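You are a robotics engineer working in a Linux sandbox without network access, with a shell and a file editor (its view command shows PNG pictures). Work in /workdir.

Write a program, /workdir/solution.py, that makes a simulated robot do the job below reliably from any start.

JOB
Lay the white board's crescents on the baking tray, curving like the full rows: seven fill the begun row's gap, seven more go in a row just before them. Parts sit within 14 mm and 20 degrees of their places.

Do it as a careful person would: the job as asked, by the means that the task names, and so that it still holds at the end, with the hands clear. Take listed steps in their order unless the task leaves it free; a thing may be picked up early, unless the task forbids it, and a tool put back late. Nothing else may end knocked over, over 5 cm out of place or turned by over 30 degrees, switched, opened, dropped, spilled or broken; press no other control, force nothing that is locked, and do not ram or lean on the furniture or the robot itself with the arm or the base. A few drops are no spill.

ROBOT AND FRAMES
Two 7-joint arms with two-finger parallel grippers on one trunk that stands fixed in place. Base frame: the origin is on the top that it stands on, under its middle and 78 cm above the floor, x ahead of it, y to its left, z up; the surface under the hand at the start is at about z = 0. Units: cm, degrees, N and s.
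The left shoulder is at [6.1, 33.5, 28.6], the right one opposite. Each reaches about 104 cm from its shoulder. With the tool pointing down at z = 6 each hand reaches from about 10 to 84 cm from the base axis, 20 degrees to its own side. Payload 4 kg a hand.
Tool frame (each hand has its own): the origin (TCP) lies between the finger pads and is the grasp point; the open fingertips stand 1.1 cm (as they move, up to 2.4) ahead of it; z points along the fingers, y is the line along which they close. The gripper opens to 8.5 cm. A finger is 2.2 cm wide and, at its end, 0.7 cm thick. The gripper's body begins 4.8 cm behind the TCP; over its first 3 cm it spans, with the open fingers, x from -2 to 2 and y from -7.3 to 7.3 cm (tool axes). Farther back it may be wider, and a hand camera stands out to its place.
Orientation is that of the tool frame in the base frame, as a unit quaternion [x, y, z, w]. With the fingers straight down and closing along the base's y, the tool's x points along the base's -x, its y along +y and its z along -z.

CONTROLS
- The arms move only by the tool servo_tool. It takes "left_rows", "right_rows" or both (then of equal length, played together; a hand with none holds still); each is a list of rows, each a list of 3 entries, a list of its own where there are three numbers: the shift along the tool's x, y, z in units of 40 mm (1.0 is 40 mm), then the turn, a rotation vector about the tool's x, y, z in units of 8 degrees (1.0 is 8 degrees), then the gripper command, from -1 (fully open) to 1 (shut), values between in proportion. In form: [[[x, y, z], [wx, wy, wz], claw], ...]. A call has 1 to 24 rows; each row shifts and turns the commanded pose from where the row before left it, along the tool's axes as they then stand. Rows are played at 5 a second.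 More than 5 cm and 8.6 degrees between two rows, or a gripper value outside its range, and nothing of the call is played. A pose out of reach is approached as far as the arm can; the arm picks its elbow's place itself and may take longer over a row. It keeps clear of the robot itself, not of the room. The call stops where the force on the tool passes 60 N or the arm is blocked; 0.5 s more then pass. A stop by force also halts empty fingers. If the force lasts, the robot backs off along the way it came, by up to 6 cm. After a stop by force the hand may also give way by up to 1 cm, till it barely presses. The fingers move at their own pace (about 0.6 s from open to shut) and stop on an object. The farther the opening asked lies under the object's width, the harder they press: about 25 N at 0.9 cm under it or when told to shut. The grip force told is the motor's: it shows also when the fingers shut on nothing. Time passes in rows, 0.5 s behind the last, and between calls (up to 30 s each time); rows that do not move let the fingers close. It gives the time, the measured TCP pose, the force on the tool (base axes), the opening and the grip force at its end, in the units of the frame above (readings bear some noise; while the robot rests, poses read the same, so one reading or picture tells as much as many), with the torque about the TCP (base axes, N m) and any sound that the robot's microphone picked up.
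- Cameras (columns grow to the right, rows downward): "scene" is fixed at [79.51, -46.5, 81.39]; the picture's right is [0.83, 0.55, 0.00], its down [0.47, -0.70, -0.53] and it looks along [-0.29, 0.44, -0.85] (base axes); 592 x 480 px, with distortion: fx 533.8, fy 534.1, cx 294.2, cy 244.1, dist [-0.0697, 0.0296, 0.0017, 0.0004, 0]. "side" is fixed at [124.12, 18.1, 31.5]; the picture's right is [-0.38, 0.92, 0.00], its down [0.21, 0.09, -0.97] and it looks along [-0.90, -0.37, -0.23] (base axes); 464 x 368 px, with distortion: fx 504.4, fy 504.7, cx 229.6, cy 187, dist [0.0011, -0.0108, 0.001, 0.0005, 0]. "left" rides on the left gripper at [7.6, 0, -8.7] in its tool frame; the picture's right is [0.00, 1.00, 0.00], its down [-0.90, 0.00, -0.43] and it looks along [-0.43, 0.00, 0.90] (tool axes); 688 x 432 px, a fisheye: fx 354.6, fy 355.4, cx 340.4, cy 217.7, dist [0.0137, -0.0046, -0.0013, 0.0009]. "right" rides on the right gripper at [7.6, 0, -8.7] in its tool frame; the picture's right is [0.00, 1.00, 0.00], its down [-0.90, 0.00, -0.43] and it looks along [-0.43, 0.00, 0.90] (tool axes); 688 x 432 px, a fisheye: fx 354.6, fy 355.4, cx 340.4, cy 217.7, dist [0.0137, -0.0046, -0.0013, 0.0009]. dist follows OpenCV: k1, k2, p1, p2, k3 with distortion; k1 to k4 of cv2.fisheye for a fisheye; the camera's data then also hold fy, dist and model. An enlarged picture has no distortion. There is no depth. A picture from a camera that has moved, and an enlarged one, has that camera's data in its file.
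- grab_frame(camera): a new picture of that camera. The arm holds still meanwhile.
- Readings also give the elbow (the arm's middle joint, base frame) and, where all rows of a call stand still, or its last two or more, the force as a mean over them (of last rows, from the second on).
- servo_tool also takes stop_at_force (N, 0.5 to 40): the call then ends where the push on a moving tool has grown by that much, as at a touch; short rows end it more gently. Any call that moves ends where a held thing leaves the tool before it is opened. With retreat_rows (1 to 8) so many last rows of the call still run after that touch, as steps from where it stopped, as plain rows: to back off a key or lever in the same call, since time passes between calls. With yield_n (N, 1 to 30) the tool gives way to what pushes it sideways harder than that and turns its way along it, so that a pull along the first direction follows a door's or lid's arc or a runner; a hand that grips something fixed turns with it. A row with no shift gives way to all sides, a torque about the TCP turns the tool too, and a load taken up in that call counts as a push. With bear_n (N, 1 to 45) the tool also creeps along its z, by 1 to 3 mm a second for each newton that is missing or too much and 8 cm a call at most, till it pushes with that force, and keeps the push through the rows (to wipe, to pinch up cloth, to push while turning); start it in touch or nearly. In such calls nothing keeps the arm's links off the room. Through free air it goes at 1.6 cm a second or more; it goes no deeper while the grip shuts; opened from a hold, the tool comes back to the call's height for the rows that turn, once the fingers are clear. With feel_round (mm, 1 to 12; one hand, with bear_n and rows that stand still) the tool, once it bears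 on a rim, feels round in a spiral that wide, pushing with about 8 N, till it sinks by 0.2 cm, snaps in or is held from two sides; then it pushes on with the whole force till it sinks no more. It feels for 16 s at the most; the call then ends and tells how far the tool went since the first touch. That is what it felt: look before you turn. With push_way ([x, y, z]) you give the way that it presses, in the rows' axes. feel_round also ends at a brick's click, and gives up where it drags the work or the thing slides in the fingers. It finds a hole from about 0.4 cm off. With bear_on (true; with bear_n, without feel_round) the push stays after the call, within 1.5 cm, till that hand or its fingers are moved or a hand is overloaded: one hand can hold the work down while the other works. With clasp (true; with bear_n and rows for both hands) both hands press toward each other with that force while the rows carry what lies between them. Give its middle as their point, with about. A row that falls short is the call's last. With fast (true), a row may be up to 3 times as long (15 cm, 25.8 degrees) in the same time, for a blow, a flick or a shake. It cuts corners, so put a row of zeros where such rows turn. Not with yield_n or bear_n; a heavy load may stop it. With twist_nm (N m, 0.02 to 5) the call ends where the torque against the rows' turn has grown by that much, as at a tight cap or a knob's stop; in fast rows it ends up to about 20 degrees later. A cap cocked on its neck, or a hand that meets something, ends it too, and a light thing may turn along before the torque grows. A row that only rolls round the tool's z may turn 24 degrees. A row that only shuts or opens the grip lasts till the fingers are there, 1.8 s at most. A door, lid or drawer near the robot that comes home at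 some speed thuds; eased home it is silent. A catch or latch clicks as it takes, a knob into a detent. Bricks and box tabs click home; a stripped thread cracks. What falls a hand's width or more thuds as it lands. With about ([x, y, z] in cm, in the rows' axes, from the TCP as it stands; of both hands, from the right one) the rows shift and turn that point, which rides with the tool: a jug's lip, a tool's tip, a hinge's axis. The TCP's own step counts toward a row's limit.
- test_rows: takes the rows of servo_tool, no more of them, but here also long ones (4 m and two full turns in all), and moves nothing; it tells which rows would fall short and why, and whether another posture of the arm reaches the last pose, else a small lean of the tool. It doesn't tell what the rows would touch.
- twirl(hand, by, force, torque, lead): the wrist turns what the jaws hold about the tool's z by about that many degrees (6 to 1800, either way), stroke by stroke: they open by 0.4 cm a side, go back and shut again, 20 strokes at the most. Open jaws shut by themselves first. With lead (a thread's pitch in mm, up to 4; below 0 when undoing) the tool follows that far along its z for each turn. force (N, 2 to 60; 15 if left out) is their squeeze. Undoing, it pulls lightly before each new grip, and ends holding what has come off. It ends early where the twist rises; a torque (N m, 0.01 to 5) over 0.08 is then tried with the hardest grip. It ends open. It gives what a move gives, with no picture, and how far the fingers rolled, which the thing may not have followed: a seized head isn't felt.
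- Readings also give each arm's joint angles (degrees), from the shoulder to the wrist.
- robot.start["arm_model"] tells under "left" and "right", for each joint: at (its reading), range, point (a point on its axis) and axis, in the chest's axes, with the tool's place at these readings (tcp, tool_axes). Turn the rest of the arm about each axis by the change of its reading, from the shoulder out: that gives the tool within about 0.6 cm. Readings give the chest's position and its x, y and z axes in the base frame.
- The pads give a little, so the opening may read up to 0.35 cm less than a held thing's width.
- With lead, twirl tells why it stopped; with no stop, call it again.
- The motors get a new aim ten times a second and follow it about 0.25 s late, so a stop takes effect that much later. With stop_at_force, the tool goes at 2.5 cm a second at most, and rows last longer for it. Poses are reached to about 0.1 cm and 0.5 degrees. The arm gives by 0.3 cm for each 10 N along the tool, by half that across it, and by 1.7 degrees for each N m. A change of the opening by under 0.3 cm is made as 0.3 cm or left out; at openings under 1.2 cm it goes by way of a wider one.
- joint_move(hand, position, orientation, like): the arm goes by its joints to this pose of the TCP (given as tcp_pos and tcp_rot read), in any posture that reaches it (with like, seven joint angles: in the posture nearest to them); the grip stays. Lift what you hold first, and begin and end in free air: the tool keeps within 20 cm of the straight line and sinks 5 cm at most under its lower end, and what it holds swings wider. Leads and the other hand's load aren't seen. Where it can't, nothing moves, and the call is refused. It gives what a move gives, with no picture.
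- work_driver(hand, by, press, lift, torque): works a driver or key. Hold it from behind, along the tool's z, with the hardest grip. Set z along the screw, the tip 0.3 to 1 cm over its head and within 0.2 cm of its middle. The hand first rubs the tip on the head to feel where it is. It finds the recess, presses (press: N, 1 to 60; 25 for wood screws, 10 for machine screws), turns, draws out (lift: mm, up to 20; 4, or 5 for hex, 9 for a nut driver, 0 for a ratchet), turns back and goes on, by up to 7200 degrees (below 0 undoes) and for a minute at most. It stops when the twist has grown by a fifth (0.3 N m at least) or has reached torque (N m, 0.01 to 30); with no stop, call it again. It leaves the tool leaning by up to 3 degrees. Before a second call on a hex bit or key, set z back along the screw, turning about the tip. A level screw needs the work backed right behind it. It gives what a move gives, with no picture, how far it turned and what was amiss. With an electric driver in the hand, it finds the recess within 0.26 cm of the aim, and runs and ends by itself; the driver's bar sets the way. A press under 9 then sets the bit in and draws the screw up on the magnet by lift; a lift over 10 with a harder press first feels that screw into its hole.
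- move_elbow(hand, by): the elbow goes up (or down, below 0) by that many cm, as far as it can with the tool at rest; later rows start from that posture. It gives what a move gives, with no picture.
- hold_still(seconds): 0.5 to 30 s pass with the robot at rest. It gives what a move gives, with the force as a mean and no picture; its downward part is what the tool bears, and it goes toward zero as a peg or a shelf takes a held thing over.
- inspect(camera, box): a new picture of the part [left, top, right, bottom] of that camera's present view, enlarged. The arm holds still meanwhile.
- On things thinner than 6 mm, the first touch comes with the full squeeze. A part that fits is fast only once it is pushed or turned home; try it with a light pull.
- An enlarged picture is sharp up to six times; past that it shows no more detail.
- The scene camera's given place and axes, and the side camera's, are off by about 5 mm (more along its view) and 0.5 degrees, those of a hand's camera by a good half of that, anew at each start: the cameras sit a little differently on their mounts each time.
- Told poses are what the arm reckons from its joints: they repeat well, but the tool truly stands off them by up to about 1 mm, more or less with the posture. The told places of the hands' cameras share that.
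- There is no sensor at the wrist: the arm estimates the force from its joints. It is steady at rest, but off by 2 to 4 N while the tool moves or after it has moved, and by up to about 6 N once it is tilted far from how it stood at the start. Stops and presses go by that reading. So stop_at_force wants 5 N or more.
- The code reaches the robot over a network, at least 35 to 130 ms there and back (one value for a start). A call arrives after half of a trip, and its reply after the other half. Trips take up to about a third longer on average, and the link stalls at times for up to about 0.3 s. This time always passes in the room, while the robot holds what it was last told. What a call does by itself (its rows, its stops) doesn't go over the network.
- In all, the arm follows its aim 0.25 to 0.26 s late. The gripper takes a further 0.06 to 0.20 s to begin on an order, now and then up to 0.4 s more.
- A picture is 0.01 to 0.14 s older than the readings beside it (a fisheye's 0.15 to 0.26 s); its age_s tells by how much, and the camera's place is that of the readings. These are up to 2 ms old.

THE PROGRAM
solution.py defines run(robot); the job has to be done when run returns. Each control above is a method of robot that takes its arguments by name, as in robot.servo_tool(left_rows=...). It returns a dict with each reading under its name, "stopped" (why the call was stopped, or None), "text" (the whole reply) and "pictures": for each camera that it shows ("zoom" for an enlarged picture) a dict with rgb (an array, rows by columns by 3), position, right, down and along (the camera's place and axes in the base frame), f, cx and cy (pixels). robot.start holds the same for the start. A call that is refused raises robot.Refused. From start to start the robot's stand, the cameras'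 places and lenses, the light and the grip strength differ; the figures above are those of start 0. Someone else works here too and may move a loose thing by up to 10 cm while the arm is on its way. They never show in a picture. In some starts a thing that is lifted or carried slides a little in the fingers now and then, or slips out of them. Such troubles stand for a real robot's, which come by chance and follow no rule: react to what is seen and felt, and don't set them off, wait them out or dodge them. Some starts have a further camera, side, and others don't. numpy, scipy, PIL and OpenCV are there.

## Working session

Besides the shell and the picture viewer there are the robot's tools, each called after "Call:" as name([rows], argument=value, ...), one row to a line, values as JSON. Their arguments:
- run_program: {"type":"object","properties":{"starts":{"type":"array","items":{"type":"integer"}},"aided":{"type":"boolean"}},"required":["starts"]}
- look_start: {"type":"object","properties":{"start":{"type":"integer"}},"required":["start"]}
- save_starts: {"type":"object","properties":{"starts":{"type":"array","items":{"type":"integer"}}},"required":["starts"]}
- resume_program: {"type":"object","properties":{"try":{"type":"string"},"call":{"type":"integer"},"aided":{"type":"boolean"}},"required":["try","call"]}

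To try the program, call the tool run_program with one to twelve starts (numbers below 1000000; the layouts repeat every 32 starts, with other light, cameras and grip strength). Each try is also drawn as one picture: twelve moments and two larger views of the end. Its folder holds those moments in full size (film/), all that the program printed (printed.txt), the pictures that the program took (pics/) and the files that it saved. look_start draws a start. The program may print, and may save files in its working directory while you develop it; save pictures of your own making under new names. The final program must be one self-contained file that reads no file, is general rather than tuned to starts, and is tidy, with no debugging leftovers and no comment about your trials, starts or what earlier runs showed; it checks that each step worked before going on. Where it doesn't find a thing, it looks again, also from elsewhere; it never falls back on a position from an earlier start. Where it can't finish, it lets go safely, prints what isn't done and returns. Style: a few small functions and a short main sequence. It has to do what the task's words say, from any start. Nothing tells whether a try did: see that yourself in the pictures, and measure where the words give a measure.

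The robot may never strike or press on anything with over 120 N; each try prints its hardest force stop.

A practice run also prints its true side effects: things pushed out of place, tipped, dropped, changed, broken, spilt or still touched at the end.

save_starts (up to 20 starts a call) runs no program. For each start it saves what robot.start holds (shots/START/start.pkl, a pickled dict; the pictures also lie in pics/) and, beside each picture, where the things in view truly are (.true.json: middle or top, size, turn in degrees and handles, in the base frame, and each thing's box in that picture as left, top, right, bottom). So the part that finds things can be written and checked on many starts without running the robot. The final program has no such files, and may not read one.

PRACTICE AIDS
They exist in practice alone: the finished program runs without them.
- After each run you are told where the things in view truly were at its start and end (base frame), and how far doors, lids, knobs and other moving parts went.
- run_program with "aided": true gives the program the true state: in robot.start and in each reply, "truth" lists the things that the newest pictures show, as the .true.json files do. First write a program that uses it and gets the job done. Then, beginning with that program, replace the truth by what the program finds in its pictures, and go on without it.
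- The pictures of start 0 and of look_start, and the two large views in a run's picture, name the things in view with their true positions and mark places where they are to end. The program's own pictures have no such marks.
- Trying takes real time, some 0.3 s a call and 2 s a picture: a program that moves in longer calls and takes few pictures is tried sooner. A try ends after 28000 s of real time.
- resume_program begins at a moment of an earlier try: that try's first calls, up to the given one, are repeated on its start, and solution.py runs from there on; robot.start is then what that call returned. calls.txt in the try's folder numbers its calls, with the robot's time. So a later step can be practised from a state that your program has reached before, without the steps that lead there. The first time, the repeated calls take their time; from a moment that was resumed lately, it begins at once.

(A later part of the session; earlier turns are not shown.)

```bash
cd /workdir && cat > dev/grips.py <<'E'
import sys,re
# one line per pick: touch z, then (gap, force) of each call with the jaws nearly shut
for d in sys.argv[1:]:
    print('==',d);cur=None;pt=0
    for l in open(d+'/log.txt'):
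        m=re.match(r'\s+>> (left|right) (-?90) (\[.*?\]) -> .* lean ([\d.]+)',l)
        if m:
            if cur: print(cur)
            cur='%s %s L%s:'%(m[1][0],m[2],m[4]);n=0;continue
        m=re.match(r'(\d+) servo_tool (\w+) (\d+) t ([\d.]+) \[(.*?)\] F \[(.*?)\] gap ([\d.-]+) gf ([\d.-]+)',l)
        if m and cur:
            n+=1
            if n==2: cur+=' #%s z%s'%(m[1],m[5].split(',')[2].strip())
            if 2<n<14 and float(m[7])<2.2: cur+=' (%.1f)%s/%s%s'%(float(m[4])-pt,m[7],m[8],'!' if 'left the tool' in l else '')
        if m: pt=float(m[4])
        if 'Looking again' in l and cur: cur+='  <<'+l.split(':',1)[1].strip()[-20:] if 'held' not in l else '  <<left'
    print(cur)
E
python3 dev/grips.py runs/015_start21 runs/015_start4 runs/015_start15 runs/015_start2 | cut -c1-140
```

```text
== runs/015_start21
r 90 L0.0: #23 z3.14 (1.0)1.96/0.9 (1.4)1.96/0.4 (1.7)1.76/0.2!  <<left
r 90 L0.0: #37 z3.13 (1.1)1.96/0.6 (1.4)1.96/0.5 (1.8)1.68/0.0!  <<left
r 90 L0.0: #51 z3.13 (1.0)1.96/0.1 (1.4)1.96/0.7 (1.5)1.85/2.0!  <<left (1.0)1.6/0.1 (0.9)1.6/0.0 (1.8)1.6/0.1
r 90 L0.0: #68 z3.16 (1.0)1.93/1.0 (1.3)1.93/1.0 (1.6)1.65/0.0!  <<left
r 90 L0.0: #82 z3.12 (1.2)1.96/0.5 (1.4)1.96/0.2 (1.6)1.85/0.0!  <<left
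r 90 L5.2: #96 z3.33 (1.0)1.96/0.8 (1.4)1.96/0.1 (1.7)1.85/0.0!  <<left
l 90 L0.0: #120 z3.12 (0.9)1.99/0.4 (1.4)1.99/0.1 (1.6)1.6/0.1!  <<left
l 90 L0.0: #134 z3.12 (1.0)1.93/1.2 (1.4)1.93/1.1 (1.5)1.65/0.4!  <<left
l 90 L0.0: #148 z3.14 (1.0)1.96/0.4 (1.4)1.96/0.2 (1.8)1.85/0.1!  <<left
l 90 L0.0: #162 z3.13 (1.2)1.96/0.7 (1.4)1.96/0.5 (1.8)1.65/0.0!  <<left
l 90 L0.0: #176 z3.1 (1.0)1.96/0.6 (1.3)1.99/0.6 (1.7)1.6/0.0!  <<left
l 90 L7.9: #190 z3.3 (1.0)1.93/0.6 (1.4)1.93/1.0 (1.6)1.71/0.1  <<the grip missed.
l 90 L0.0: #204 z3.12 (1.0)1.96/0.9 (1.4)1.96/0.7 (1.5)1.6/0.0!  <<left
l 90 L0.0: #218 z3.12 (1.0)1.96/0.1 (1.4)1.96/0.2 (1.5)1.6/0.1!  <<left
l 90 L0.0: #232 z3.14 (1.1)1.93/0.1 (1.4)1.93/0.1 (1.0)1.51/0.0  <<the grip missed.
r 90 L0.0: #248 z3.12 (1.1)1.85/0.1 (1.4)1.85/0.0 (1.0)1.57/0.1  <<the grip missed.
r 90 L0.0: #262 z3.14 (1.2)1.85/0.1 (1.3)1.85/0.0 (1.0)1.57/0.2  <<the grip missed.
l 90 L0.0: #278 z3.12 (0.9)1.93/0.1 (1.4)1.93/0.0 (1.0)1.6/0.0  <<the grip missed.
l 90 L0.0: #292 z3.12 (1.1)1.93/0.0 (1.4)1.93/0.0 (1.0)1.6/0.0  <<the grip missed.
l 90 L0.0: #306 z3.11 (1.1)1.93/0.0 (1.4)1.93/0.1 (1.0)1.6/0.1  <<the grip missed.
== runs/015_start4
r 90 L0.0: #22 z3.14 (1.2)2.0/0.5 (1.4)2.0/0.2 (1.7)1.6/0.1  <<the grip missed.
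r 90 L0.0: #36 z3.15 (1.0)1.93/1.0 (1.4)1.93/0.5 (1.8)1.68/0.0!  <<left
r 90 L0.0: #50 z3.15 (1.0)2.0/0.5 (1.4)1.95/0.6 (1.7)1.27/25.7 (0.7)1.68/0.2!  <<left
r 90 L0.0: #65 z3.15 (1.0)2.0/0.7 (1.4)2.0/0.1 (1.7)2.0/0.1  <<the grip missed.
r 90 L0.0: #79 z3.14 (1.0)1.95/0.8 (1.4)1.95/0.4 (1.7)1.75/4.3 (1.0)1.75/4.1 (2.0)1.75/4.5 (1.6)1.75/3.8 (1.8)1.75/4.0
r 90 L0.0: #96 z3.17 (1.0)1.95/0.8 (1.4)1.95/1.1 (1.9)1.6/0.1!  <<left
r 90 L0.0: #110 z3.15 (1.0)1.93/0.3 (1.4)1.93/1.0 (1.2)1.75/5.3 (1.0)1.75/4.8 (1.9)1.75/4.6 (1.6)1.75/5.2 (1.8)1.75/4.9
r 90 L0.0: #127 z3.14 (1.0)1.93/0.7 (1.4)1.93/0.6 (2.0)1.6/0.0!  <<left
r 90 L0.0: #141 z3.15 (1.4)1.93/1.2 (1.4)1.93/0.8 (1.9)1.6/0.0!  <<left
r 90 L2.4: #155 z3.22 (1.0)1.95/1.0 (1.4)1.95/0.3 (1.1)1.6/27.8 (1.0)1.88/0.1!  <<left
r 90 L0.0: #170 z3.15 (1.0)2.0/0.4 (1.5)2.0/0.1 (1.2)1.48/20.7 (0.9)1.65/0.1!  <<left
r 90 L1.5: #185 z3.19 (1.1)1.95/0.8 (1.4)1.95/0.1  <<the grip missed.
r 90 L4.3: #199 z3.3 (1.0)1.95/0.2 (1.4)1.95/0.7 (2.0)1.6/0.1!  <<left
r 90 L8.7: #213 z3.45 (1.0)1.95/0.9 (1.4)1.93/0.6 (1.7)1.75/4.1 (1.0)1.75/4.0 (2.6)1.75/4.4 (1.6)1.75/4.5 (1.6)1.75/4.3
r 90 L0.0: #230 z3.17 (1.2)1.88/0.8 (1.4)1.88/0.6 (1.2)1.68/4.8 (1.0)1.68/4.4 (2.5)1.68/4.4 (1.6)1.68/4.2 (1.8)1.68/5.2
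r 90 L0.0: #247 z3.17 (1.2)1.88/0.9 (1.4)1.88/1.2 (1.2)1.68/5.0 (1.0)1.68/4.7 (2.0)1.68/4.9 (2.3)1.95/0.1 (0.6)1.52/0.1!  <<left  <<rs round
r 90 L0.0: #280 z3.13 (1.2)1.85/0.1 (1.4)1.85/0.1 (1.0)1.55/0.1  <<the grip missed.
r 90 L0.0: #294 z3.14 (1.2)1.85/0.2 (1.4)1.85/0.1 (1.1)1.55/0.0  <<the grip missed.
r 90 L0.0: #308 z3.17 (1.2)1.85/0.1 (1.4)1.85/0.1 (1.0)1.55/0.1  <<the grip missed.
r 90 L0.0: #322 z3.16 (1.0)1.85/0.0 (1.4)1.85/0.1 (1.0)1.55/0.0  <<the grip missed.
r 90 L1.7: #336 z3.2 (1.1)1.88/0.0 (1.4)1.88/0.1 (1.0)1.55/0.1  <<the grip missed.
r 90 L0.0: #350 z3.16 (1.2)1.88/0.0 (1.4)1.88/0.1 (1.0)1.55/0.0  <<the grip missed.
== runs/015_start15
r 90 L0.0: #23 z3.17 (1.0)1.92/1.4 (1.4)1.92/0.7 (1.6)1.61/0.5!  <<left
r 90 L0.0: #37 z3.19 (1.0)1.92/0.7 (1.4)1.92/0.7 (1.6)1.68/0.2!  <<left
r 90 L0.0: #51 z3.17 (1.0)1.97/0.1 (1.4)1.97/0.5 (1.7)1.85/0.1!  <<left
r -90 L0.0: #65 z3.18 (1.2)1.97/0.7 (1.4)1.97/0.4 (1.8)1.68/0.0!  <<left
l 90 L0.0: #89 z3.11 (1.0)1.92/1.6 (1.4)1.92/1.0 (1.4)1.68/7.9 (1.0)1.68/8.2 (2.2)1.68/7.8 (1.6)1.68/8.1 (2.0)1.68/7.8
r 90 L0.0: #109 z3.19 (1.0)1.97/0.9 (1.4)1.97/0.1 (1.7)1.61/0.1!  <<left
r 90 L0.0: #123 z3.17 (1.0)1.97/0.9 (1.4)1.97/0.9 (1.6)1.63/0.0!  <<left
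r 90 L0.0: #137 z3.17 (1.0)1.97/0.7 (1.4)1.97/0.6 (1.7)1.61/0.0!  <<left
r 90 L0.0: #151 z3.18 (1.0)1.97/0.6 (1.4)1.97/0.9 (1.6)1.63/0.1!  <<left
l 90 L0.0: #167 z3.12 (1.1)1.92/0.4 (1.4)1.92/0.5 (1.6)1.61/0.1!  <<left
r 90 L0.0: #183 z3.17 (1.2)1.97/0.1 (1.4)1.97/0.3 (1.7)1.75/0.1!  <<left
r 90 L0.0: #197 z3.18 (1.2)1.97/0.2 (1.4)1.97/0.3 (1.7)1.68/0.2!  <<left
r 90 L4.1: #211 z3.34 (1.5)1.92/1.2 (1.4)1.92/0.7 (1.2)1.73/6.2 (1.0)1.73/6.0 (2.2)1.73/6.1 (1.7)1.73/6.2 (1.7)1.73/5.3
l 90 L8.9: #231 z3.29 (1.0)1.97/0.7 (1.4)1.97/0.5 (1.7)1.73/0.1  <<the grip missed.
r 90 L0.0: #247 z3.18 (1.2)1.97/0.1 (1.4)1.97/0.0 (1.0)1.63/0.0  <<the grip missed.
r 90 L0.0: #261 z3.17 (1.2)1.85/0.0 (1.4)1.85/0.0 (1.0)1.56/0.0  <<the grip missed.
r 90 L0.0: #275 z3.19 (1.5)1.85/0.0 (1.5)1.85/0.1 (1.0)1.56/0.1  <<the grip missed.
r 90 L0.0: #289 z3.16 (1.2)1.85/0.0 (1.4)1.85/0.1 (1.1)1.56/0.0  <<the grip missed.
r 90 L0.0: #303 z3.18 (1.2)1.85/0.0 (1.4)1.85/0.1 (1.0)1.56/0.1  <<the grip missed.
r 90 L0.0: #317 z3.18 (1.2)1.85/0.1 (1.4)1.85/0.1 (1.0)1.56/0.0  <<the grip missed.
r 90 L0.0: #331 z3.18 (1.2)1.85/0.0 (1.4)1.85/0.1 (1.0)1.51/0.0  <<the grip missed.
r 90 L0.0: #345 z3.19 (1.2)1.85/0.0 (1.4)1.85/0.0 (1.0)1.51/0.1  <<the grip missed.
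== runs/015_start2
r 90 L0.0: #23 z3.15 (1.2)1.98/0.1 (1.3)1.98/0.2 (1.1)1.79/3.9 (1.0)1.79/4.0 (2.3)1.79/3.7 (1.5)1.79/3.7 (1.7)1.79/3.6
r 90 L0.0: #40 z3.15 (1.1)1.98/0.5 (1.4)1.98/0.3 (1.1)1.79/4.6 (1.0)1.79/4.3 (2.5)1.79/4.8 (1.5)1.75/3.9 (1.7)1.75/4.4
r -90 L0.0: #57 z3.15 (0.9)1.94/1.1 (1.3)1.98/0.1 (1.2)1.79/4.1 (0.9)1.79/4.0 (1.9)1.79/3.7 (1.5)1.79/4.1 (1.7)1.79/4.4
r 90 L0.0: #75 z3.13 (0.9)1.98/1.2 (1.4)1.98/0.3 (1.1)1.79/3.6 (1.0)1.79/3.7 (1.9)1.79/4.5 (1.5)1.79/4.2 (1.7)1.79/4.0
l 90 L0.0: #103 z3.11 (1.0)1.94/1.0 (1.3)1.94/1.1 (1.1)1.75/4.3 (1.0)1.75/4.4 (2.1)1.75/4.5 (1.5)1.75/4.3 (1.7)1.75/3.7
r 90 L0.0: #123 z3.15 (1.1)1.98/0.6 (1.4)1.98/0.1 (1.1)1.79/4.3 (0.9)1.79/4.0 (1.8)1.79/3.9 (1.4)1.79/4.2 (1.8)1.79/4.4
r 90 L0.0: #140 z3.14 (1.2)1.98/0.3 (1.3)1.98/0.3 (1.1)1.79/3.6 (1.0)1.79/3.8 (2.5)1.75/3.4 (1.5)1.75/3.7 (1.7)1.75/3.5
r 90 L0.0: #157 z3.15 (0.9)1.98/0.8 (1.4)1.98/0.3 (1.1)1.79/3.5 (0.9)1.79/3.8 (1.8)1.79/3.7 (1.2)1.79/3.7 (1.8)1.79/3.6
r 90 L0.0: #174 z3.16 (0.9)1.98/0.8 (1.4)1.98/0.7 (1.1)1.79/4.7 (1.0)1.79/3.8 (2.5)1.75/3.1 (1.3)1.75/3.2 (1.7)1.75/4.2
r 90 L0.0: #191 z3.12 (1.1)1.98/1.1 (1.4)1.98/0.5 (1.1)1.79/3.7 (0.9)1.79/3.7 (1.8)1.79/4.0 (1.2)1.79/3.8 (1.8)1.79/3.9
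r 90 L0.0: #208 z3.13 (1.0)1.98/0.2 (1.3)1.98/0.6 (1.1)1.79/4.0 (1.0)1.79/3.9 (2.2)1.79/3.6 (1.2)1.79/3.3 (1.7)1.79/3.2
r 90 L0.0: #225 z3.14 (0.9)1.98/0.1 (1.4)1.98/0.3 (1.1)1.79/4.4 (0.9)1.79/4.0 (2.2)1.79/4.0 (1.3)1.79/3.5 (1.7)1.79/3.4
r 90 L0.0: #242 z3.14 (1.0)1.98/0.5 (1.3)1.98/0.3 (1.1)1.79/3.9 (1.0)1.79/4.2 (2.3)1.79/4.6 (1.3)1.79/3.5 (1.7)1.79/4.1  <<longer where it w
l 90 L0.0: #269 z3.11 (1.0)1.98/0.9 (1.3)1.98/0.8 (1.2)1.79/4.6 (0.9)1.79/3.5 (2.3)1.79/3.9 (1.3)1.75/3.8 (1.7)1.75/3.8
```

```bash
cd /workdir && cat dev/main.py
```

```text
"""Lay the board's crescents into the begun row's gap and into a row before it.

A crescent or a place is an array [x, y, z, heading]: its middle in the base frame (cm) and the
bearing (degrees) in which its belly points. All looking is done with the hand cameras.
"""
from contextlib import suppress

import cv2
import numpy as np
from scipy.optimize import least_squares, linear_sum_assignment
from scipy.sparse.csgraph import connected_components
from scipy.spatial.distance import cdist
from scipy.spatial.transform import Rotation

PER_ROW = 7
COLUMN_PITCH = 3.85
ROW_PITCH = 3.3                  # leaves room for a finger between two rows
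TRAY_AHEAD = 31.0                # how far the tray runs on beyond the begun row
ON_TRAY, ON_BOARD = 0.9, 1.4     # height of a lying crescent's middle
HALF_HEIGHT = 0.6

# A crescent's body is a chain of balls along an arc.
_ALONG = np.linspace(-1, 1, 21)
SPINE = np.c_[1.37 * np.cos(1.35 * _ALONG) - 1.2, 1.37 * np.sin(1.35 * _ALONG)]
GIRTH = 0.79 - 0.56 * _ALONG ** 2

TIP = 2.36                       # fingertips ahead of the TCP, jaws nearly shut
WRIST = 33.3                     # wrist behind the fingertips
REACH = 72.0                     # greatest distance from shoulder to wrist that is used
CAMERA_OUT = 7.6                 # hand camera beside the TCP
FINGER_WIDTH, FINGER_THICKNESS, WIDEST = 2.2, 0.7, 8.5
PICK_GAPS = (3.0, 2.4)           # openings round a crescent: in the open, among others
PINCH_GAP, RELEASE_GAP = 1.93, 2.3
JAW_STEP = 0.305                 # the least change that the jaws make
HOLDS, DENTS = 1.0, 7.0          # grip forces
CARRY_Z, LOOK_Z, SURVEY_Z = 2.6, 5.0, 25.0   # heights of the fingertips
ATTEMPTS = 20
PIXEL = 0.08                     # grain of the top views


class Trouble(Exception):
    """A step did not go as planned."""


# ---------------------------------------------------------------- geometry

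def unit(angle):
    return np.array([np.cos(np.radians(angle)), np.sin(np.radians(angle))])


def bearing(vector):
    return np.degrees(np.arctan2(vector[1], vector[0]))


def wrap(angle):
    return (angle + 180) % 360 - 180


def axes_of(heading):
    return np.array([unit(heading), unit(heading + 90)])


def apart(these, those):
    """Level distances between two lists of things."""
    return cdist(np.atleast_2d(these)[:, :2], np.atleast_2d(those)[:, :2])


def spine(crescent):
    flat = crescent[:2] + SPINE @ axes_of(crescent[3])
    return np.c_[flat, np.full(len(flat), crescent[2])]


def clearance(points, crescent):
    """Level distance of each point from a crescent's outline, below 0 inside it."""
    return (apart(points, spine(crescent)) - GIRTH).min(1)


def distinct(crescents):
    """The crescents without those that repeat an earlier one."""
    repeats = np.tril(apart(crescents, crescents) < 1.2, -1).any(1)
    return crescents[~repeats]


# ---------------------------------------------------------------- seeing

def square(half):
    n = int(half / PIXEL)
    return np.moveaxis(np.mgrid[-n:n + 1, -n:n + 1], 0, -1) * PIXEL


def stencil(heading):
    """A filter that answers 1 to a crescent of this heading with bare ground round it."""
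    grid = square(2.6)
    away = clearance(grid.reshape(-1, 2), np.array([0, 0, 0, heading])).reshape(grid.shape[:2])
    body, ring = away < -0.08, (away > 0.18) & (away < 0.5)
    return (body / body.sum() - ring / ring.sum()).astype(np.float32)


HEADINGS = np.arange(0, 360, 15)
STENCILS = [stencil(heading) for heading in HEADINGS]


def dough_map(rgb):
    """Above 0.5 where the picture has the colour of dough, whatever the light."""
    rgb = cv2.GaussianBlur(rgb.astype(np.float32), (0, 0), 0.7)
    top, low = rgb.max(-1), rgb.min(-1)
    neutral = rgb[(low > 0.65 * top) & (top > 60) & (top < 240)]
    if len(neutral):
        cast = np.median(neutral, axis=0)
        rgb *= cast.mean() / cast
    warm = rgb[..., :2].mean(-1)
    yellow = warm - rgb[..., 2]
    sure = yellow * (yellow > 0.45 * (warm + 12))
    peak = cv2.dilate(sure, np.ones((5, 5)))
    return np.where(peak > 0, np.maximum(yellow / (peak + 1e-3), 0.55 * (yellow > 0.55 * (warm + 12))), 0).astype(np.float32)


class View:
    """A hand camera's picture; mount (shift and turn) corrects the camera's told place."""

    def __init__(self, picture, mount=np.zeros(6)):
        self.picture = picture
        self.told_axes = np.array([picture[key] for key in ("right", "down", "along")]).T
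        self.eye, self.axes = self.camera(mount)
        self.dough = dough_map(picture["rgb"])

    def camera(self, mount):
        return (self.picture["position"] + self.told_axes @ mount[:3],
                self.told_axes @ Rotation.from_rotvec(mount[3:]).as_matrix())

    def pixels(self, points):
        lens = self.picture
        x, y, z = np.moveaxis((points - self.eye) @ self.axes, -1, 0)
        radius = np.hypot(x, y) + 1e-9
        angle = np.arctan2(radius, z)
        scale = angle * np.polyval([*lens["dist"][::-1], 1], angle ** 2) / radius
        return np.stack([lens["cx"] + lens["f"] * scale * x, lens["cy"] + lens["fy"] * scale * y], -1)

    def is_dough(self, points):
        """Which points of a grid are seen in the colour of dough."""
        return cv2.remap(self.dough, self.pixels(points).astype(np.float32), None, cv2.INTER_LINEAR) > 0.5

    def crescents(self, middle, half, least=0.8):
        """The crescents round middle, taken to lie at its height, the best match first."""
        points = np.pad(square(half + 2.6), ((0, 0), (0, 0), (0, 1))) + middle[:3]
        dough = self.is_dough(points).astype(np.uint8)
        scores = np.array([cv2.filter2D(dough, cv2.CV_32F, kernel) for kernel in STENCILS])
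        best = scores.max(0)
        peaks = (best > least) & (best == cv2.dilate(best, np.ones((25, 25))))
        peaks &= np.abs(points - middle[:3]).max(-1) < half
        rim = cv2.morphologyEx(dough, cv2.MORPH_GRADIENT, np.ones((2, 2))) > 0
        outline = points[rim] - [PIXEL / 2, PIXEL / 2, 0]
        guesses = np.c_[points[peaks], HEADINGS[scores[:, peaks].argmax(0)]][np.argsort(-best[peaks])]
        return np.reshape([self.fit(guess, outline) for guess in distinct(guesses)], (-1, 4))

    def fit(self, guess, outline):
        """Shift and turn a guessed crescent until the sight lines of its outline graze it."""
        outline = outline[apart(outline, guess)[:, 0] < 3]
        rays = outline[clearance(outline, guess) < 0.7] - self.eye
        rays /= np.linalg.norm(rays, axis=1, keepdims=True)

        def misses(change):
            balls = spine(guess + [change[0], change[1], 0, change[2]]) - self.eye
            miss = np.sqrt(np.abs((balls ** 2).sum(1) - (rays @ balls.T) ** 2)) - GIRTH
            return np.r_[miss.min(1) - change[3], change[3]]

        change = least_squares(misses, np.zeros(4), loss="cauchy", f_scale=0.1, x_scale=[1, 1, 50, 1], max_nfev=15).x
        return guess + [change[0], change[1], 0, change[2]]


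def fit_mount(views, middle):
    """The camera mount with which several views agree on where the tray's crescents lie."""
    sightings = [view.crescents(middle, 12) for view in views]
    pairs = []
    for a in range(len(views)):
        for b in range(a):
            i, j = np.nonzero(apart(sightings[a], sightings[b]) < 1.4)
            pairs.append(((views[a], sightings[a][i]), (views[b], sightings[b][j])))
    if sum(len(first[1]) for first, _ in pairs) < 15:
        raise Trouble("too few crescents in sight to calibrate the camera")

    def spots(view, crescents, mount):
        eye, axes = view.camera(mount)
        rays = (crescents[:, :3] - view.eye) @ view.axes @ axes.T
        return (eye + rays * (middle[2] - eye[2]) / rays[:, 2:])[:, :2].ravel()

    def misses(mount):
        errors = [spots(*first, mount) - spots(*second, mount) for first, second in pairs]
        return np.concatenate(errors + [0.15 * mount[:3], 10 * mount[3:]])

    result = least_squares(misses, np.zeros(6), loss="soft_l1", f_scale=0.05)
    if np.median(np.abs(result.fun)) > 0.1:
        raise Trouble("the calibration views disagree")
    return result.x


class Tray:
    """The rows on the tray and the places to be filled, worked out from the crescents in sight."""

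    def __init__(self, crescents):
        if len(crescents) < 20:
            raise Trouble("the rows on the tray are not in sight")
        groups = connected_components(apart(crescents, crescents) < 4.7)[1]
        self.rows = rows = crescents[groups == np.bincount(groups).argmax()]
        alike = np.abs(wrap(rows[:, 3, None] - rows[:, 3])) < 25
        usual = alike[alike.sum(1).argmax()]
        heading = bearing(unit(rows[usual, 3]).sum(1))
        ahead, across = axes_of(heading) @ rows[:, :2].T
        covered = ((np.abs(across - across[:, None]) < 1.9) & (ahead > ahead[:, None])).any(1)
        front = np.median(ahead[~covered])
        begun = np.flatnonzero(np.abs(ahead - front - 2.9) < 1.4)
        begun = begun[np.argsort(across[begun])]
        if len(begun) < 2 or abs(np.diff(across[begun]).max() / (PER_ROW + 1) - COLUMN_PITCH) > 0.3:
            raise Trouble("the begun row's gap is not in sight")
        widest = np.diff(across[begun]).argmax()
        right, left = rows[begun[widest:widest + 2], :2]
        self.heading = bearing(left - right) - 90
        self.middle = (left + right) / 2
        self.half_width = np.linalg.norm(left - right) / 2 + COLUMN_PITCH / 2
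        gap = np.linspace(left, right, PER_ROW + 2)[1:-1]
        spots = np.r_[gap + 0.15 * unit(self.heading), (gap + (0.15 + ROW_PITCH) * unit(self.heading))[::-1]]
        self.places = np.c_[spots, np.tile([ON_TRAY, self.heading], (len(spots), 1))]

    def point(self, ahead, across, z):
        """The base-frame point so far from the gap's middle."""
        return np.r_[self.middle + [ahead, across] @ axes_of(self.heading), z]

    def offsets(self, things):
        """How far things lie ahead of the gap's middle, and to its left."""
        return axes_of(self.heading) @ (things[..., :2] - self.middle).T


# ---------------------------------------------------------------- moving

class Hand:
    """One arm, steered by the point between its fingertips and the yaw of the downward tool."""

    def __init__(self, robot, side):
        self.robot, self.side = robot, side
        self.sign = 1 if side == "left" else -1
        self.shoulder = np.add(robot.start["chest position"], robot.start["arm_model"][side]["point"][1])
        self.reply = robot.start
        self.mount = None
        self.gap = WIDEST
        self.at_work = self.parked = False
        self.taken_from = None
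        self.anchor()

    def read(self, name):
        return np.array(self.reply[f"{self.side}_{name}"])

    def anchor(self):
        """Take the measured pose as the commanded one."""
        self.position, self.rotation = self.read("tcp_pos"), Rotation.from_quat(self.read("tcp_rot"))
        self.tip = self.position + self.rotation.apply([0, 0, TIP])
        self.yaw = bearing(self.rotation.apply([-1, 0, 0]))

    def twist(self, tip, yaw):
        """The wrist's turn from 0 to 360 degrees; it cannot pass the ends."""
        return (yaw - bearing(tip[:2] - self.shoulder[:2])) % 360

    def lean(self, tip):
        """By how many degrees the tool has to point outward to reach this point."""
        leans = np.arange(0, 45, 0.1)
        out, up = np.linalg.norm(tip[:2] - self.shoulder[:2]), tip[2] - self.shoulder[2]
        span = np.hypot(out - WRIST * np.sin(np.radians(leans)), up + WRIST * np.cos(np.radians(leans)))
        return leans[np.argmax(span <= max(REACH, span.min()))]

    def pose(self, tip, yaw):
        hinge = np.r_[unit(bearing(tip[:2] - self.shoulder[:2]) - 90), 0]
        rotation = (Rotation.from_rotvec(hinge * self.lean(tip), degrees=True)
                    * Rotation.from_euler("yz", [180, yaw], degrees=True))
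        return tip - rotation.apply([0, 0, TIP]), rotation

    def claw(self):
        return float(1 - 2 * self.gap / WIDEST)

    def rows_to(self, tip, yaw, count):
        position, rotation, rows = self.position, self.rotation, []
        first_twist, last_twist = self.twist(self.tip, self.yaw), self.twist(tip, yaw)
        askew = (self.pose(self.tip, self.yaw)[1].inv() * rotation).as_rotvec()
        for done in np.linspace(0, 1, count + 1)[1:]:
            point, twist = self.tip + done * (tip - self.tip), first_twist + done * (last_twist - first_twist)
            goal, turned = self.pose(point, twist + bearing(point[:2] - self.shoulder[:2]))
            turned = turned * Rotation.from_rotvec((1 - done) * askew)
            shift, turn = rotation.inv().apply(goal - position), (rotation.inv() * turned).as_rotvec(degrees=True)
            rows.append([(shift / 4).tolist(), (turn / 8).tolist(), self.claw()])
            position, rotation = goal, turned
        return rows

    def call(self, control, **arguments):
        try:
            self.reply = control(**arguments)
        except self.robot.Refused as refusal:
            raise Trouble(refusal)
        if self.reply["stopped"]:
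            self.anchor()
            raise Trouble(self.reply["stopped"])

    def play(self, rows, **options):
        for first in range(0, len(rows), 24):
            self.call(self.robot.servo_tool, **{f"{self.side}_rows": rows[first:first + 24]}, **options)

    def still(self):
        return [[[0, 0, 0], [0, 0, 0], self.claw()]]

    def settle(self, tip, yaw):
        self.tip, self.yaw = tip, yaw
        self.position, self.rotation = self.pose(tip, yaw)

    def move(self, tip, yaw, step=4.0, **options):
        """Go straight to a pose, by step cm a row at most, and check the arrival."""
        tip = np.array(tip[:3], float)
        count = int(max(np.linalg.norm(tip - self.tip) / step,
                        abs(self.twist(tip, yaw) - self.twist(self.tip, self.yaw)) / 8)) + 1
        while max(np.linalg.norm(part) for row in self.rows_to(tip, yaw, count) for part in row[:2]) > 1.05:
            count += 1 + count // 8
        self.play(self.rows_to(tip, yaw, count) + self.still(), **options)
        self.settle(tip, yaw)
        shift = self.read("tcp_pos") - self.position
        turn = (self.rotation.inv() * Rotation.from_quat(self.read("tcp_rot"))).as_rotvec()
        if np.linalg.norm(shift) > 0.6 or np.linalg.norm(turn) > 0.05:
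            self.anchor()
            raise Trouble(f"the {self.side} hand fell short of its pose")
        self.position = self.position + 0.3 * shift
        self.rotation = self.rotation * Rotation.from_rotvec(0.3 * turn)

    def touch(self):
        """Lower the hand slowly until it barely bears on what is under it."""
        spot, yaw = self.tip[:2], self.yaw
        try:
            self.move([*spot, -0.3], yaw, step=0.2, stop_at_force=5)
        except Trouble:
            self.settle(np.r_[spot, self.tip[2]], yaw)
        else:
            raise Trouble("there is no ground under the hand")

    def rise(self, z, step=4.0):
        if self.tip[2] < z:
            self.move([*self.tip[:2], z], self.yaw, step)

    def swing(self, tip, yaw):
        """Go through high, free air by the joints, ending with the elbow up."""
        position, rotation = self.pose(tip, yaw)
        azimuth = bearing(tip[:2] - self.shoulder[:2])
        like = [-self.sign * azimuth, 30, 0, 75, 0, 75, -self.sign * (self.twist(tip, yaw) - 180)]
        self.rise(SURVEY_Z)
        self.call(self.robot.joint_move, hand=self.side, position=position.tolist(),
                  orientation=rotation.as_quat().tolist(), like=np.array(like).tolist())
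        self.anchor()

    def park(self):
        if not self.parked:
            self.swing(np.array([38.0, self.sign * 48, 33]), 90)
        self.at_work, self.parked = False, True

    def grip(self, gap):
        self.gap = gap
        self.play(self.still() * 2)
        return self.read("gripper_force")

    def holding(self):
        return self.taken_from is not None and self.read("gripper_force") > HOLDS

    def look(self):
        picture = self.robot.grab_frame(camera=self.side)["pictures"][self.side]
        return View(picture) if self.mount is None else View(picture, self.mount)


def call_in(hand, hands, tray):
    """Let this hand alone work over the tray, with its camera calibrated."""
    for other in hands:
        if other is not hand:
            other.park()
    if not hand.at_work:
        hand.swing(tray.point(0, 0, SURVEY_Z + 3), tray.heading + 90)
        hand.at_work, hand.parked = True, False
    if hand.mount is None:
        views = []
        for turn, ahead, z in ((150, -7, 14), (90, -5, 7), (45, -3, 7), (135, -5, 5)):
            hand.move(tray.point(ahead, 0, z), tray.heading + turn)
            views.append(hand.look())
        hand.mount = fit_mount(views, tray.point(-5, -4, ON_TRAY))


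# ---------------------------------------------------------------- the job

def lookouts(robot, hands):
    """Lists of views to search for the tray: from where the hands stand, then from elsewhere."""
    yield [View(robot.start["pictures"][hand.side]) for hand in hands]
    left, right = hands
    for spot in ((50, -12), (50, 6), (50, -30), (60, -12), (38, -12)):
        left.park()
        right.swing(np.r_[spot, SURVEY_Z + 3], 180)
        right.at_work = right.parked = False
        yield [right.look()]


def find_tray(robot, hands):
    """Fix the rows roughly, then measure them with the nearer hand's calibrated camera."""
    for attempt, views in enumerate(lookouts(robot, hands)):
        try:
            seen = [view.crescents(np.r_[view.eye[:2] + 28 * view.axes[:2, 2], ON_TRAY], 36) for view in views]
            rough = Tray(distinct(np.concatenate(seen)))
            hand = min(hands, key=lambda hand: np.linalg.norm(hand.shoulder[:2] - rough.middle))
            call_in(hand, hands, rough)
            return Tray(survey(hand, rough, attempt))
        except Trouble as trouble:
            print(f"Looking again: {trouble}.")
    raise Trouble("the tray was not found")


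def survey(hand, tray, attempt):
    """All crescents on the tray and the board; each attempt looks from another spot."""
    hand.rise(LOOK_Z)
    found = []
    for side in (-1, 1):
        hand.move(tray.point((11, 15, 7)[attempt % 3], 8 * side, SURVEY_Z), tray.heading + 90)
        seen = hand.look().crescents(tray.point(11, 0, ON_TRAY), 26, least=(0.7, 0.7, 0.6)[attempt % 3])
        found.append(seen[side * tray.offsets(seen)[1] > -1])
    return distinct(np.concatenate(found))


def sits(crescents, places):
    """For each crescent and each place, whether the one lies well in the other."""
    return (apart(crescents, places) < 0.7) & (np.abs(wrap(crescents[:, 3, None] - places[:, 3])) < 12)


def take_stock(tray, crescents):
    """The crescents still to be laid, and the places still to be filled."""
    ahead, across = tray.offsets(crescents)
    crescents = crescents[(ahead > -1.6) & (ahead < TRAY_AHEAD) & (np.abs(across) < tray.half_width)]
    crescents = crescents[apart(crescents, tray.rows).min(1) > 0.8]
    laid = sits(crescents, tray.places)
    return crescents[~laid.any(1)], tray.places[~laid.any(0)]


def next_pair(tray, loose, empty, failures):
    """Which crescent goes next and where: the gap's places first, and no path over waiting crescents."""
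    queue = np.argsort(tray.offsets(loose)[0] + TRAY_AHEAD * failures)
    near = apart(loose, empty) < 2.6
    blocked = near.sum(0) - near[queue[0]] > 0
    gap = tray.offsets(empty)[0] < ROW_PITCH / 2
    row = np.flatnonzero(next(part for part in (gap & ~blocked, ~blocked, blocked) if part.any()))
    places = linear_sum_assignment(apart(loose[queue[:len(row)]], empty[row]) ** 2)[1]
    return queue[0], row[places[0]]


def choose_grip(hands, tray, crescent, place):
    """The hand, and its yaw against the crescent's heading, that suit both the pick and the place."""
    def cost(option):
        hand, turn = option
        total = 4 * (not hand.at_work) + 3 * (turn < 0)
        for spot, over_rim in ((crescent, 1), (place, 1000)):
            camera = spot[:2] - CAMERA_OUT * unit(spot[3] + turn)
            total += 2 * hand.lean(spot) + 10 * max(0, abs(hand.twist(spot, spot[3] + turn) - 180) - 162)
            total += over_rim * max(0, tray.offsets(camera)[1] - tray.half_width)
        return total

    return min(((hand, turn) for hand in hands for turn in (90, -90)), key=cost)


def finger_marks(crescent, gap):
    """A grid of points under the two fingers, opened by gap round a crescent."""
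    out = gap / 2 + np.linspace(0.1, FINGER_THICKNESS, 7)
    marks = np.dstack(np.meshgrid(np.r_[-out, out], np.linspace(-0.5, 0.5, 21) * FINGER_WIDTH))
    return np.pad(marks @ axes_of(crescent[3]), ((0, 0), (0, 0), (0, 1))) + crescent[:3]


def locate(hand, crescent, turn):
    """Look at a crescent from close above; give its pose and an opening that clears its neighbours."""
    hand.rise(LOOK_Z)
    hand.gap = PICK_GAPS[0]
    hand.move([*crescent[:2], LOOK_Z], crescent[3] + turn)
    view = hand.look()
    seen = view.crescents(np.r_[crescent[:2], ON_BOARD], 1.5, least=0.6)
    if not len(seen) or abs(wrap(seen[0, 3] - crescent[3])) > 25:
        raise Trouble("a crescent is no longer where it was")
    for gap in PICK_GAPS:
        if view.is_dough(finger_marks(seen[0], gap)).mean() < 0.03:
            return seen[0], gap
    raise Trouble("there is no room for the fingers round a crescent")


def pick(hand, crescent, turn, gap, pinch):
    """Feel for the ground on both sides of a crescent, pinch it across its belly and lift it.

    The jaws press hard when they meet a thing well over the opening asked, so they first close
    to a bare touch, and tighten only once the crescent has come up with them.
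    """
    yaw, lean = crescent[3] + turn, hand.lean(crescent)
    hand.gap = gap
    hand.move([*crescent[:2], CARRY_Z], yaw, step=1.0, stop_at_force=8)
    hand.touch()
    if hand.tip[2] > ON_BOARD - HALF_HEIGHT + 0.25 + 0.04 * lean:
        raise Trouble("a finger has landed on something")
    hand.gap = RELEASE_GAP
    hand.move(hand.tip + [0, 0, max(0, 0.12 - 0.02 * lean)], yaw)
    if hand.grip(pinch) > DENTS:
        raise Trouble("the fingers press too hard")
    hand.taken_from = hand.tip, yaw
    hand.rise(hand.tip[2] + 1.1, step=0.4)
    if hand.grip(pinch - JAW_STEP) < HOLDS:
        raise Trouble("the grip missed")
    hand.rise(CARRY_Z)


def aim(hand, tray, place, turn):
    """Carry the crescent up to the rows; give the hand's pose that suits how it sits in the fingers."""
    yaw = place[3] + turn
    hand.move(tray.point(2 * ROW_PITCH + 0.5, tray.offsets(place)[1], CARRY_Z), yaw, step=3.0)
    view = hand.look()
    held = view.crescents(hand.tip + [0, 0, HALF_HEIGHT - 0.1], 1.3, least=0.5)
    if not len(held):
        raise Trouble("the crescent is not seen in the fingers")
    if view.is_dough(spine(place)[None]).mean() > 0.15:
        raise Trouble("something lies in the place")
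    off_centre, slew = (held[0, :2] - hand.tip[:2]) @ unit(yaw), wrap(held[0, 3] - place[3])
    print("   in hand", round(off_centre, 2), round(slew, 1))
    if abs(slew) > 20:
        raise Trouble("the crescent sits askew in the fingers")
    return place[:2] - off_centre * unit(yaw), yaw - np.clip(slew, -12, 12)


def set_down(hand, tip, yaw):
    hand.rise(CARRY_Z, step=0.7)
    hand.move([*tip[:2], CARRY_Z], yaw, step=3.0)
    hand.move(tip, yaw, step=0.5, stop_at_force=8)
    hand.grip(RELEASE_GAP)
    hand.taken_from = None
    hand.rise(CARRY_Z, step=0.7)


def transfer(hands, tray, crescent, place, failures):
    """Lay one crescent; one that has been missed before is pinched a little narrower."""
    hand, turn = choose_grip(hands, tray, crescent, place)
    call_in(hand, hands, tray)
    crescent, gap = locate(hand, crescent, turn)
    print(hand.side, turn, np.round(crescent, 2).tolist(), "->", np.round(place, 2).tolist(), "lean %.1f" % hand.lean(crescent), gap)
    pick(hand, crescent, turn, gap, PINCH_GAP - 0.06 * min(failures, 6))
    spot, yaw = aim(hand, tray, place, turn)
    set_down(hand, np.r_[spot, ON_TRAY - HALF_HEIGHT + 0.2 + 0.03 * hand.lean(crescent)], yaw)
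    hand.rise(LOOK_Z)
    laid = hand.look().crescents(place, 1.5, least=0.6)
    if len(laid): print("   laid", np.round(laid[0] - place, 2).tolist())
    if not sits(laid, place[None]).any():
        raise Trouble("a crescent does not sit in its place")


def let_go(hands):
    """Put back what is still held, open the fingers and lift them clear."""
    for hand in hands:
        if hand.at_work:
            with suppress(Trouble):
                if hand.holding():
                    set_down(hand, *hand.taken_from)
            if hand.holding():
                hand.touch()
            hand.grip(max(hand.gap, RELEASE_GAP))
            hand.taken_from = None
            hand.rise(LOOK_Z, step=1.0)


def fill(hands, tray):
    """Lay crescents until a survey shows every place filled."""
    tried, empty = np.zeros((0, 4)), tray.places
    for attempt in range(ATTEMPTS):
        try:
            hand = max(hands, key=lambda hand: (hand.mount is not None, hand.at_work))
            call_in(hand, hands, tray)
            loose, empty = take_stock(tray, survey(hand, tray, attempt))
            print(len(loose), "loose,", len(empty), "empty")
            if not len(empty):
                return
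            while len(loose) and len(empty):
                failures = (apart(loose, tried) < 1.2).sum(1)
                i, j = next_pair(tray, loose, empty, failures)
                tried = np.r_[tried, loose[[i]]]
                transfer(hands, tray, loose[i], empty[j], failures[i])
                loose, empty = np.delete(loose, i, axis=0), np.delete(empty, j, axis=0)
        except Trouble as trouble:
            print(f"Looking again: {trouble}.")
            let_go(hands)
    if len(empty):
        raise Trouble(f"{len(empty)} of the places are still empty")


def run(robot):
    hands = [Hand(robot, "left"), Hand(robot, "right")]
    try:
        fill(hands, find_tray(robot, hands))
        print("Both rows are laid.")
    except Trouble as trouble:
        print(f"The rows are not complete: {trouble}.")
        with suppress(Trouble):
            let_go(hands)
```

```bash
cd /workdir && cat dev/log.py && cat dev/grips.py && cat dev/f.sh && cat dev/exp_grip4.py && ls runs
```

```text
# ======== development logging only ========
import pickle as _pk
_run = run
class _Log:
    def __init__(s, r):
        s._r = r; s.start = r.start; s.Refused = r.Refused; s.n = 0; s.f = open('log.txt', 'w'); s.prev = {}
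    def __getattr__(s, name):
        def call(**kw):
            s.n += 1
            r = getattr(s._r, name)(**kw)
            h = 'left' if ('left_rows' in kw or kw.get('hand') == 'left' or kw.get('camera') == 'left') else 'right'
            if h + '_tcp_pos' in r and name != 'grab_frame':
                print(s.n, name, h, len(kw.get(h + '_rows', [])), 't', r['time_s'], r[h + '_tcp_pos'], 'F', r[h + '_contact_force'], 'gap', r[h + '_finger_gap'], 'gf', r[h + '_gripper_force'], 'q', np.round(r[h + '_joint angles']).astype(int).tolist(), 'ez', r[h + '_elbow'][2], r['stopped'] or '', [l for l in r['text'].split('\n') if 'sound' in l or 'hear' in l] or '', file=s.f)
            else:
                t = [tuple(x['centre']) + (x['yaw'], x['tilt']) for x in r.get('truth') or [] if x['name'] == 'shaped crescent']
                print(s.n, name, h, 'new truth:', [x for x in t if x not in s.prev], file=s.f)
                s.prev.update({x: 1 for x in t})
            s.f.flush()
            return r
        return call
def run(robot):
    lg = _Log(robot)
    import builtins
    def p(*a):
        builtins.print('   >>', *a, file=lg.f); lg.f.flush()
        if str(a[0]).startswith(('Look', 'The', 'Both', 'mount')): builtins.print('[%d]' % lg.n, *a)
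    globals()['print'] = lambda *a, **k: builtins.print(*a, **k) if k else p(*a)
    fm = fit_mount
    def fm2(*a):
        m = fm(*a); print('mount', np.round(m[:3], 2), np.round(np.degrees(m[3:]), 2)); return m
    globals()['fit_mount'] = fm2
    _run(lg)
import sys,re
# one line per pick: touch z, then (gap, force) of each call with the jaws nearly shut
for d in sys.argv[1:]:
    print('==',d);cur=None;pt=0
    for l in open(d+'/log.txt'):
        m=re.match(r'\s+>> (left|right) (-?90) (\[.*?\]) -> .* lean ([\d.]+)',l)
        if m:
            if cur: print(cur)
            cur='%s %s L%s:'%(m[1][0],m[2],m[4]);n=0;continue
        m=re.match(r'(\d+) servo_tool (\w+) (\d+) t ([\d.]+) \[(.*?)\] F \[(.*?)\] gap ([\d.-]+) gf ([\d.-]+)',l)
        if m and cur:
            n+=1
            if n==2: cur+=' #%s z%s'%(m[1],m[5].split(',')[2].strip())
            if 2<n<14 and float(m[7])<2.2: cur+=' (%.1f)%s/%s%s'%(float(m[4])-pt,m[7],m[8],'!' if 'left the tool' in l else '')
        if m: pt=float(m[4])
        if 'Looking again' in l and cur: cur+='  <<'+l.split(':',1)[1].strip()[-20:] if 'held' not in l else '  <<left'
    print(cur)
#!/bin/bash
sed -e 's/servo_tool //' -e 's/ q \[[^]]*\]//' -e 's/; the commanded.*//' -e 's/the force on the tool changed by as much as was asked/TOUCH/' -e 's/stopped in row \([0-9]*\) ([a-z]* hand): /row \1 /' -e 's/ ez [0-9.]*//' | grep -v 'new truth: \[\]' | cut -c1-170

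CR=[(14.1,-13.4,-48),(13.9,-6.4,52),(14.1,0,64),(14.2,6.8,-44),(14.6,13.2,-44),(19.7,6.5,64),(19.4,-.3,-34),(19.4,-6.7,57),(19.2,-13.5,-40),(24.9,-9.7,36),(25.2,-3.6,60),(24.9,3.5,-17),(20,13.4,-34),(25.4,10.1,58)]
def run(robot):
    hands=[Hand(robot,'left'),Hand(robot,'right')]
    seen=[v.crescents(np.r_[v.eye[:2]+28*v.axes[:2,2],ON_TRAY],36) for v in next(lookouts(robot,hands))]
    tray=Tray(distinct(np.concatenate(seen)))
    hand=hands[1]
    call_in(hand,hands,tray)
    k=0
    for a,v,t in CR:
        c=np.r_[tray.point(a,v,1.4),tray.heading+t]
        if hand.lean(c)>3: continue
        mode='ABCDE'[k%5];k+=1;out=[mode]
        def note(tag=''): out.append('%s%.2f/%.1f'%(tag,hand.read('finger_gap'),hand.read('gripper_force')))
        def do(f,tag=''):
            try: f()
            except Trouble: tag+='!'
            note(tag)
        try:
            c,gap=locate(hand,c,90);yaw=c[3]+90
            hand.move([*c[:2],1.5],yaw,step=1.0);hand.touch()
            hand.gap=2.25;hand.move(hand.tip+[0,0,.2],yaw);low=hand.tip.copy()
            if mode=='A': do(lambda:hand.grip(1.92))
            if mode=='B': do(lambda:hand.grip(1.88))
            if mode=='C':
                hand.gap=1.78;do(lambda:hand.play([[[0,0,-.005],[0,0,0],hand.claw()]]))
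            if mode=='D': do(lambda:hand.grip(1.95));do(lambda:hand.grip(1.64))
            if mode=='E':
                hand.gap=1.78;do(lambda:hand.play(hand.still()))
            for _ in range(2): do(lambda:hand.call(robot.hold_still,seconds=.5),'h')
            do(lambda:hand.rise(low[2]+.6,.3),'^')
            z=[x['centre'][2] for x in robot.grab_frame(camera='right')['truth'] if x['name']=='shaped crescent' and np.hypot(*(np.array(x['centre'][:2])-c[:2]))<1.5]
            out.append(str(z))
            if z and z[0]>1.7: do(lambda:hand.move(low+[0,0,.05],yaw,.3),'v')
            print(' '.join(out))
            hand.grip(2.4);hand.rise(5,1)
        except Trouble as e: print(e)
002_start1
004_start21
005_start0
006_start0
007_start0
008_start0
009_start0
010_start21
010_start23
010_start4
011_start2
011_start21
011_start4
011_start5
012_start1
012_start21
012_start4
013_start0
013_start1
013_start21
014_start1
014_start2
014_start5
015_start15
015_start2
015_start21
015_start4
```

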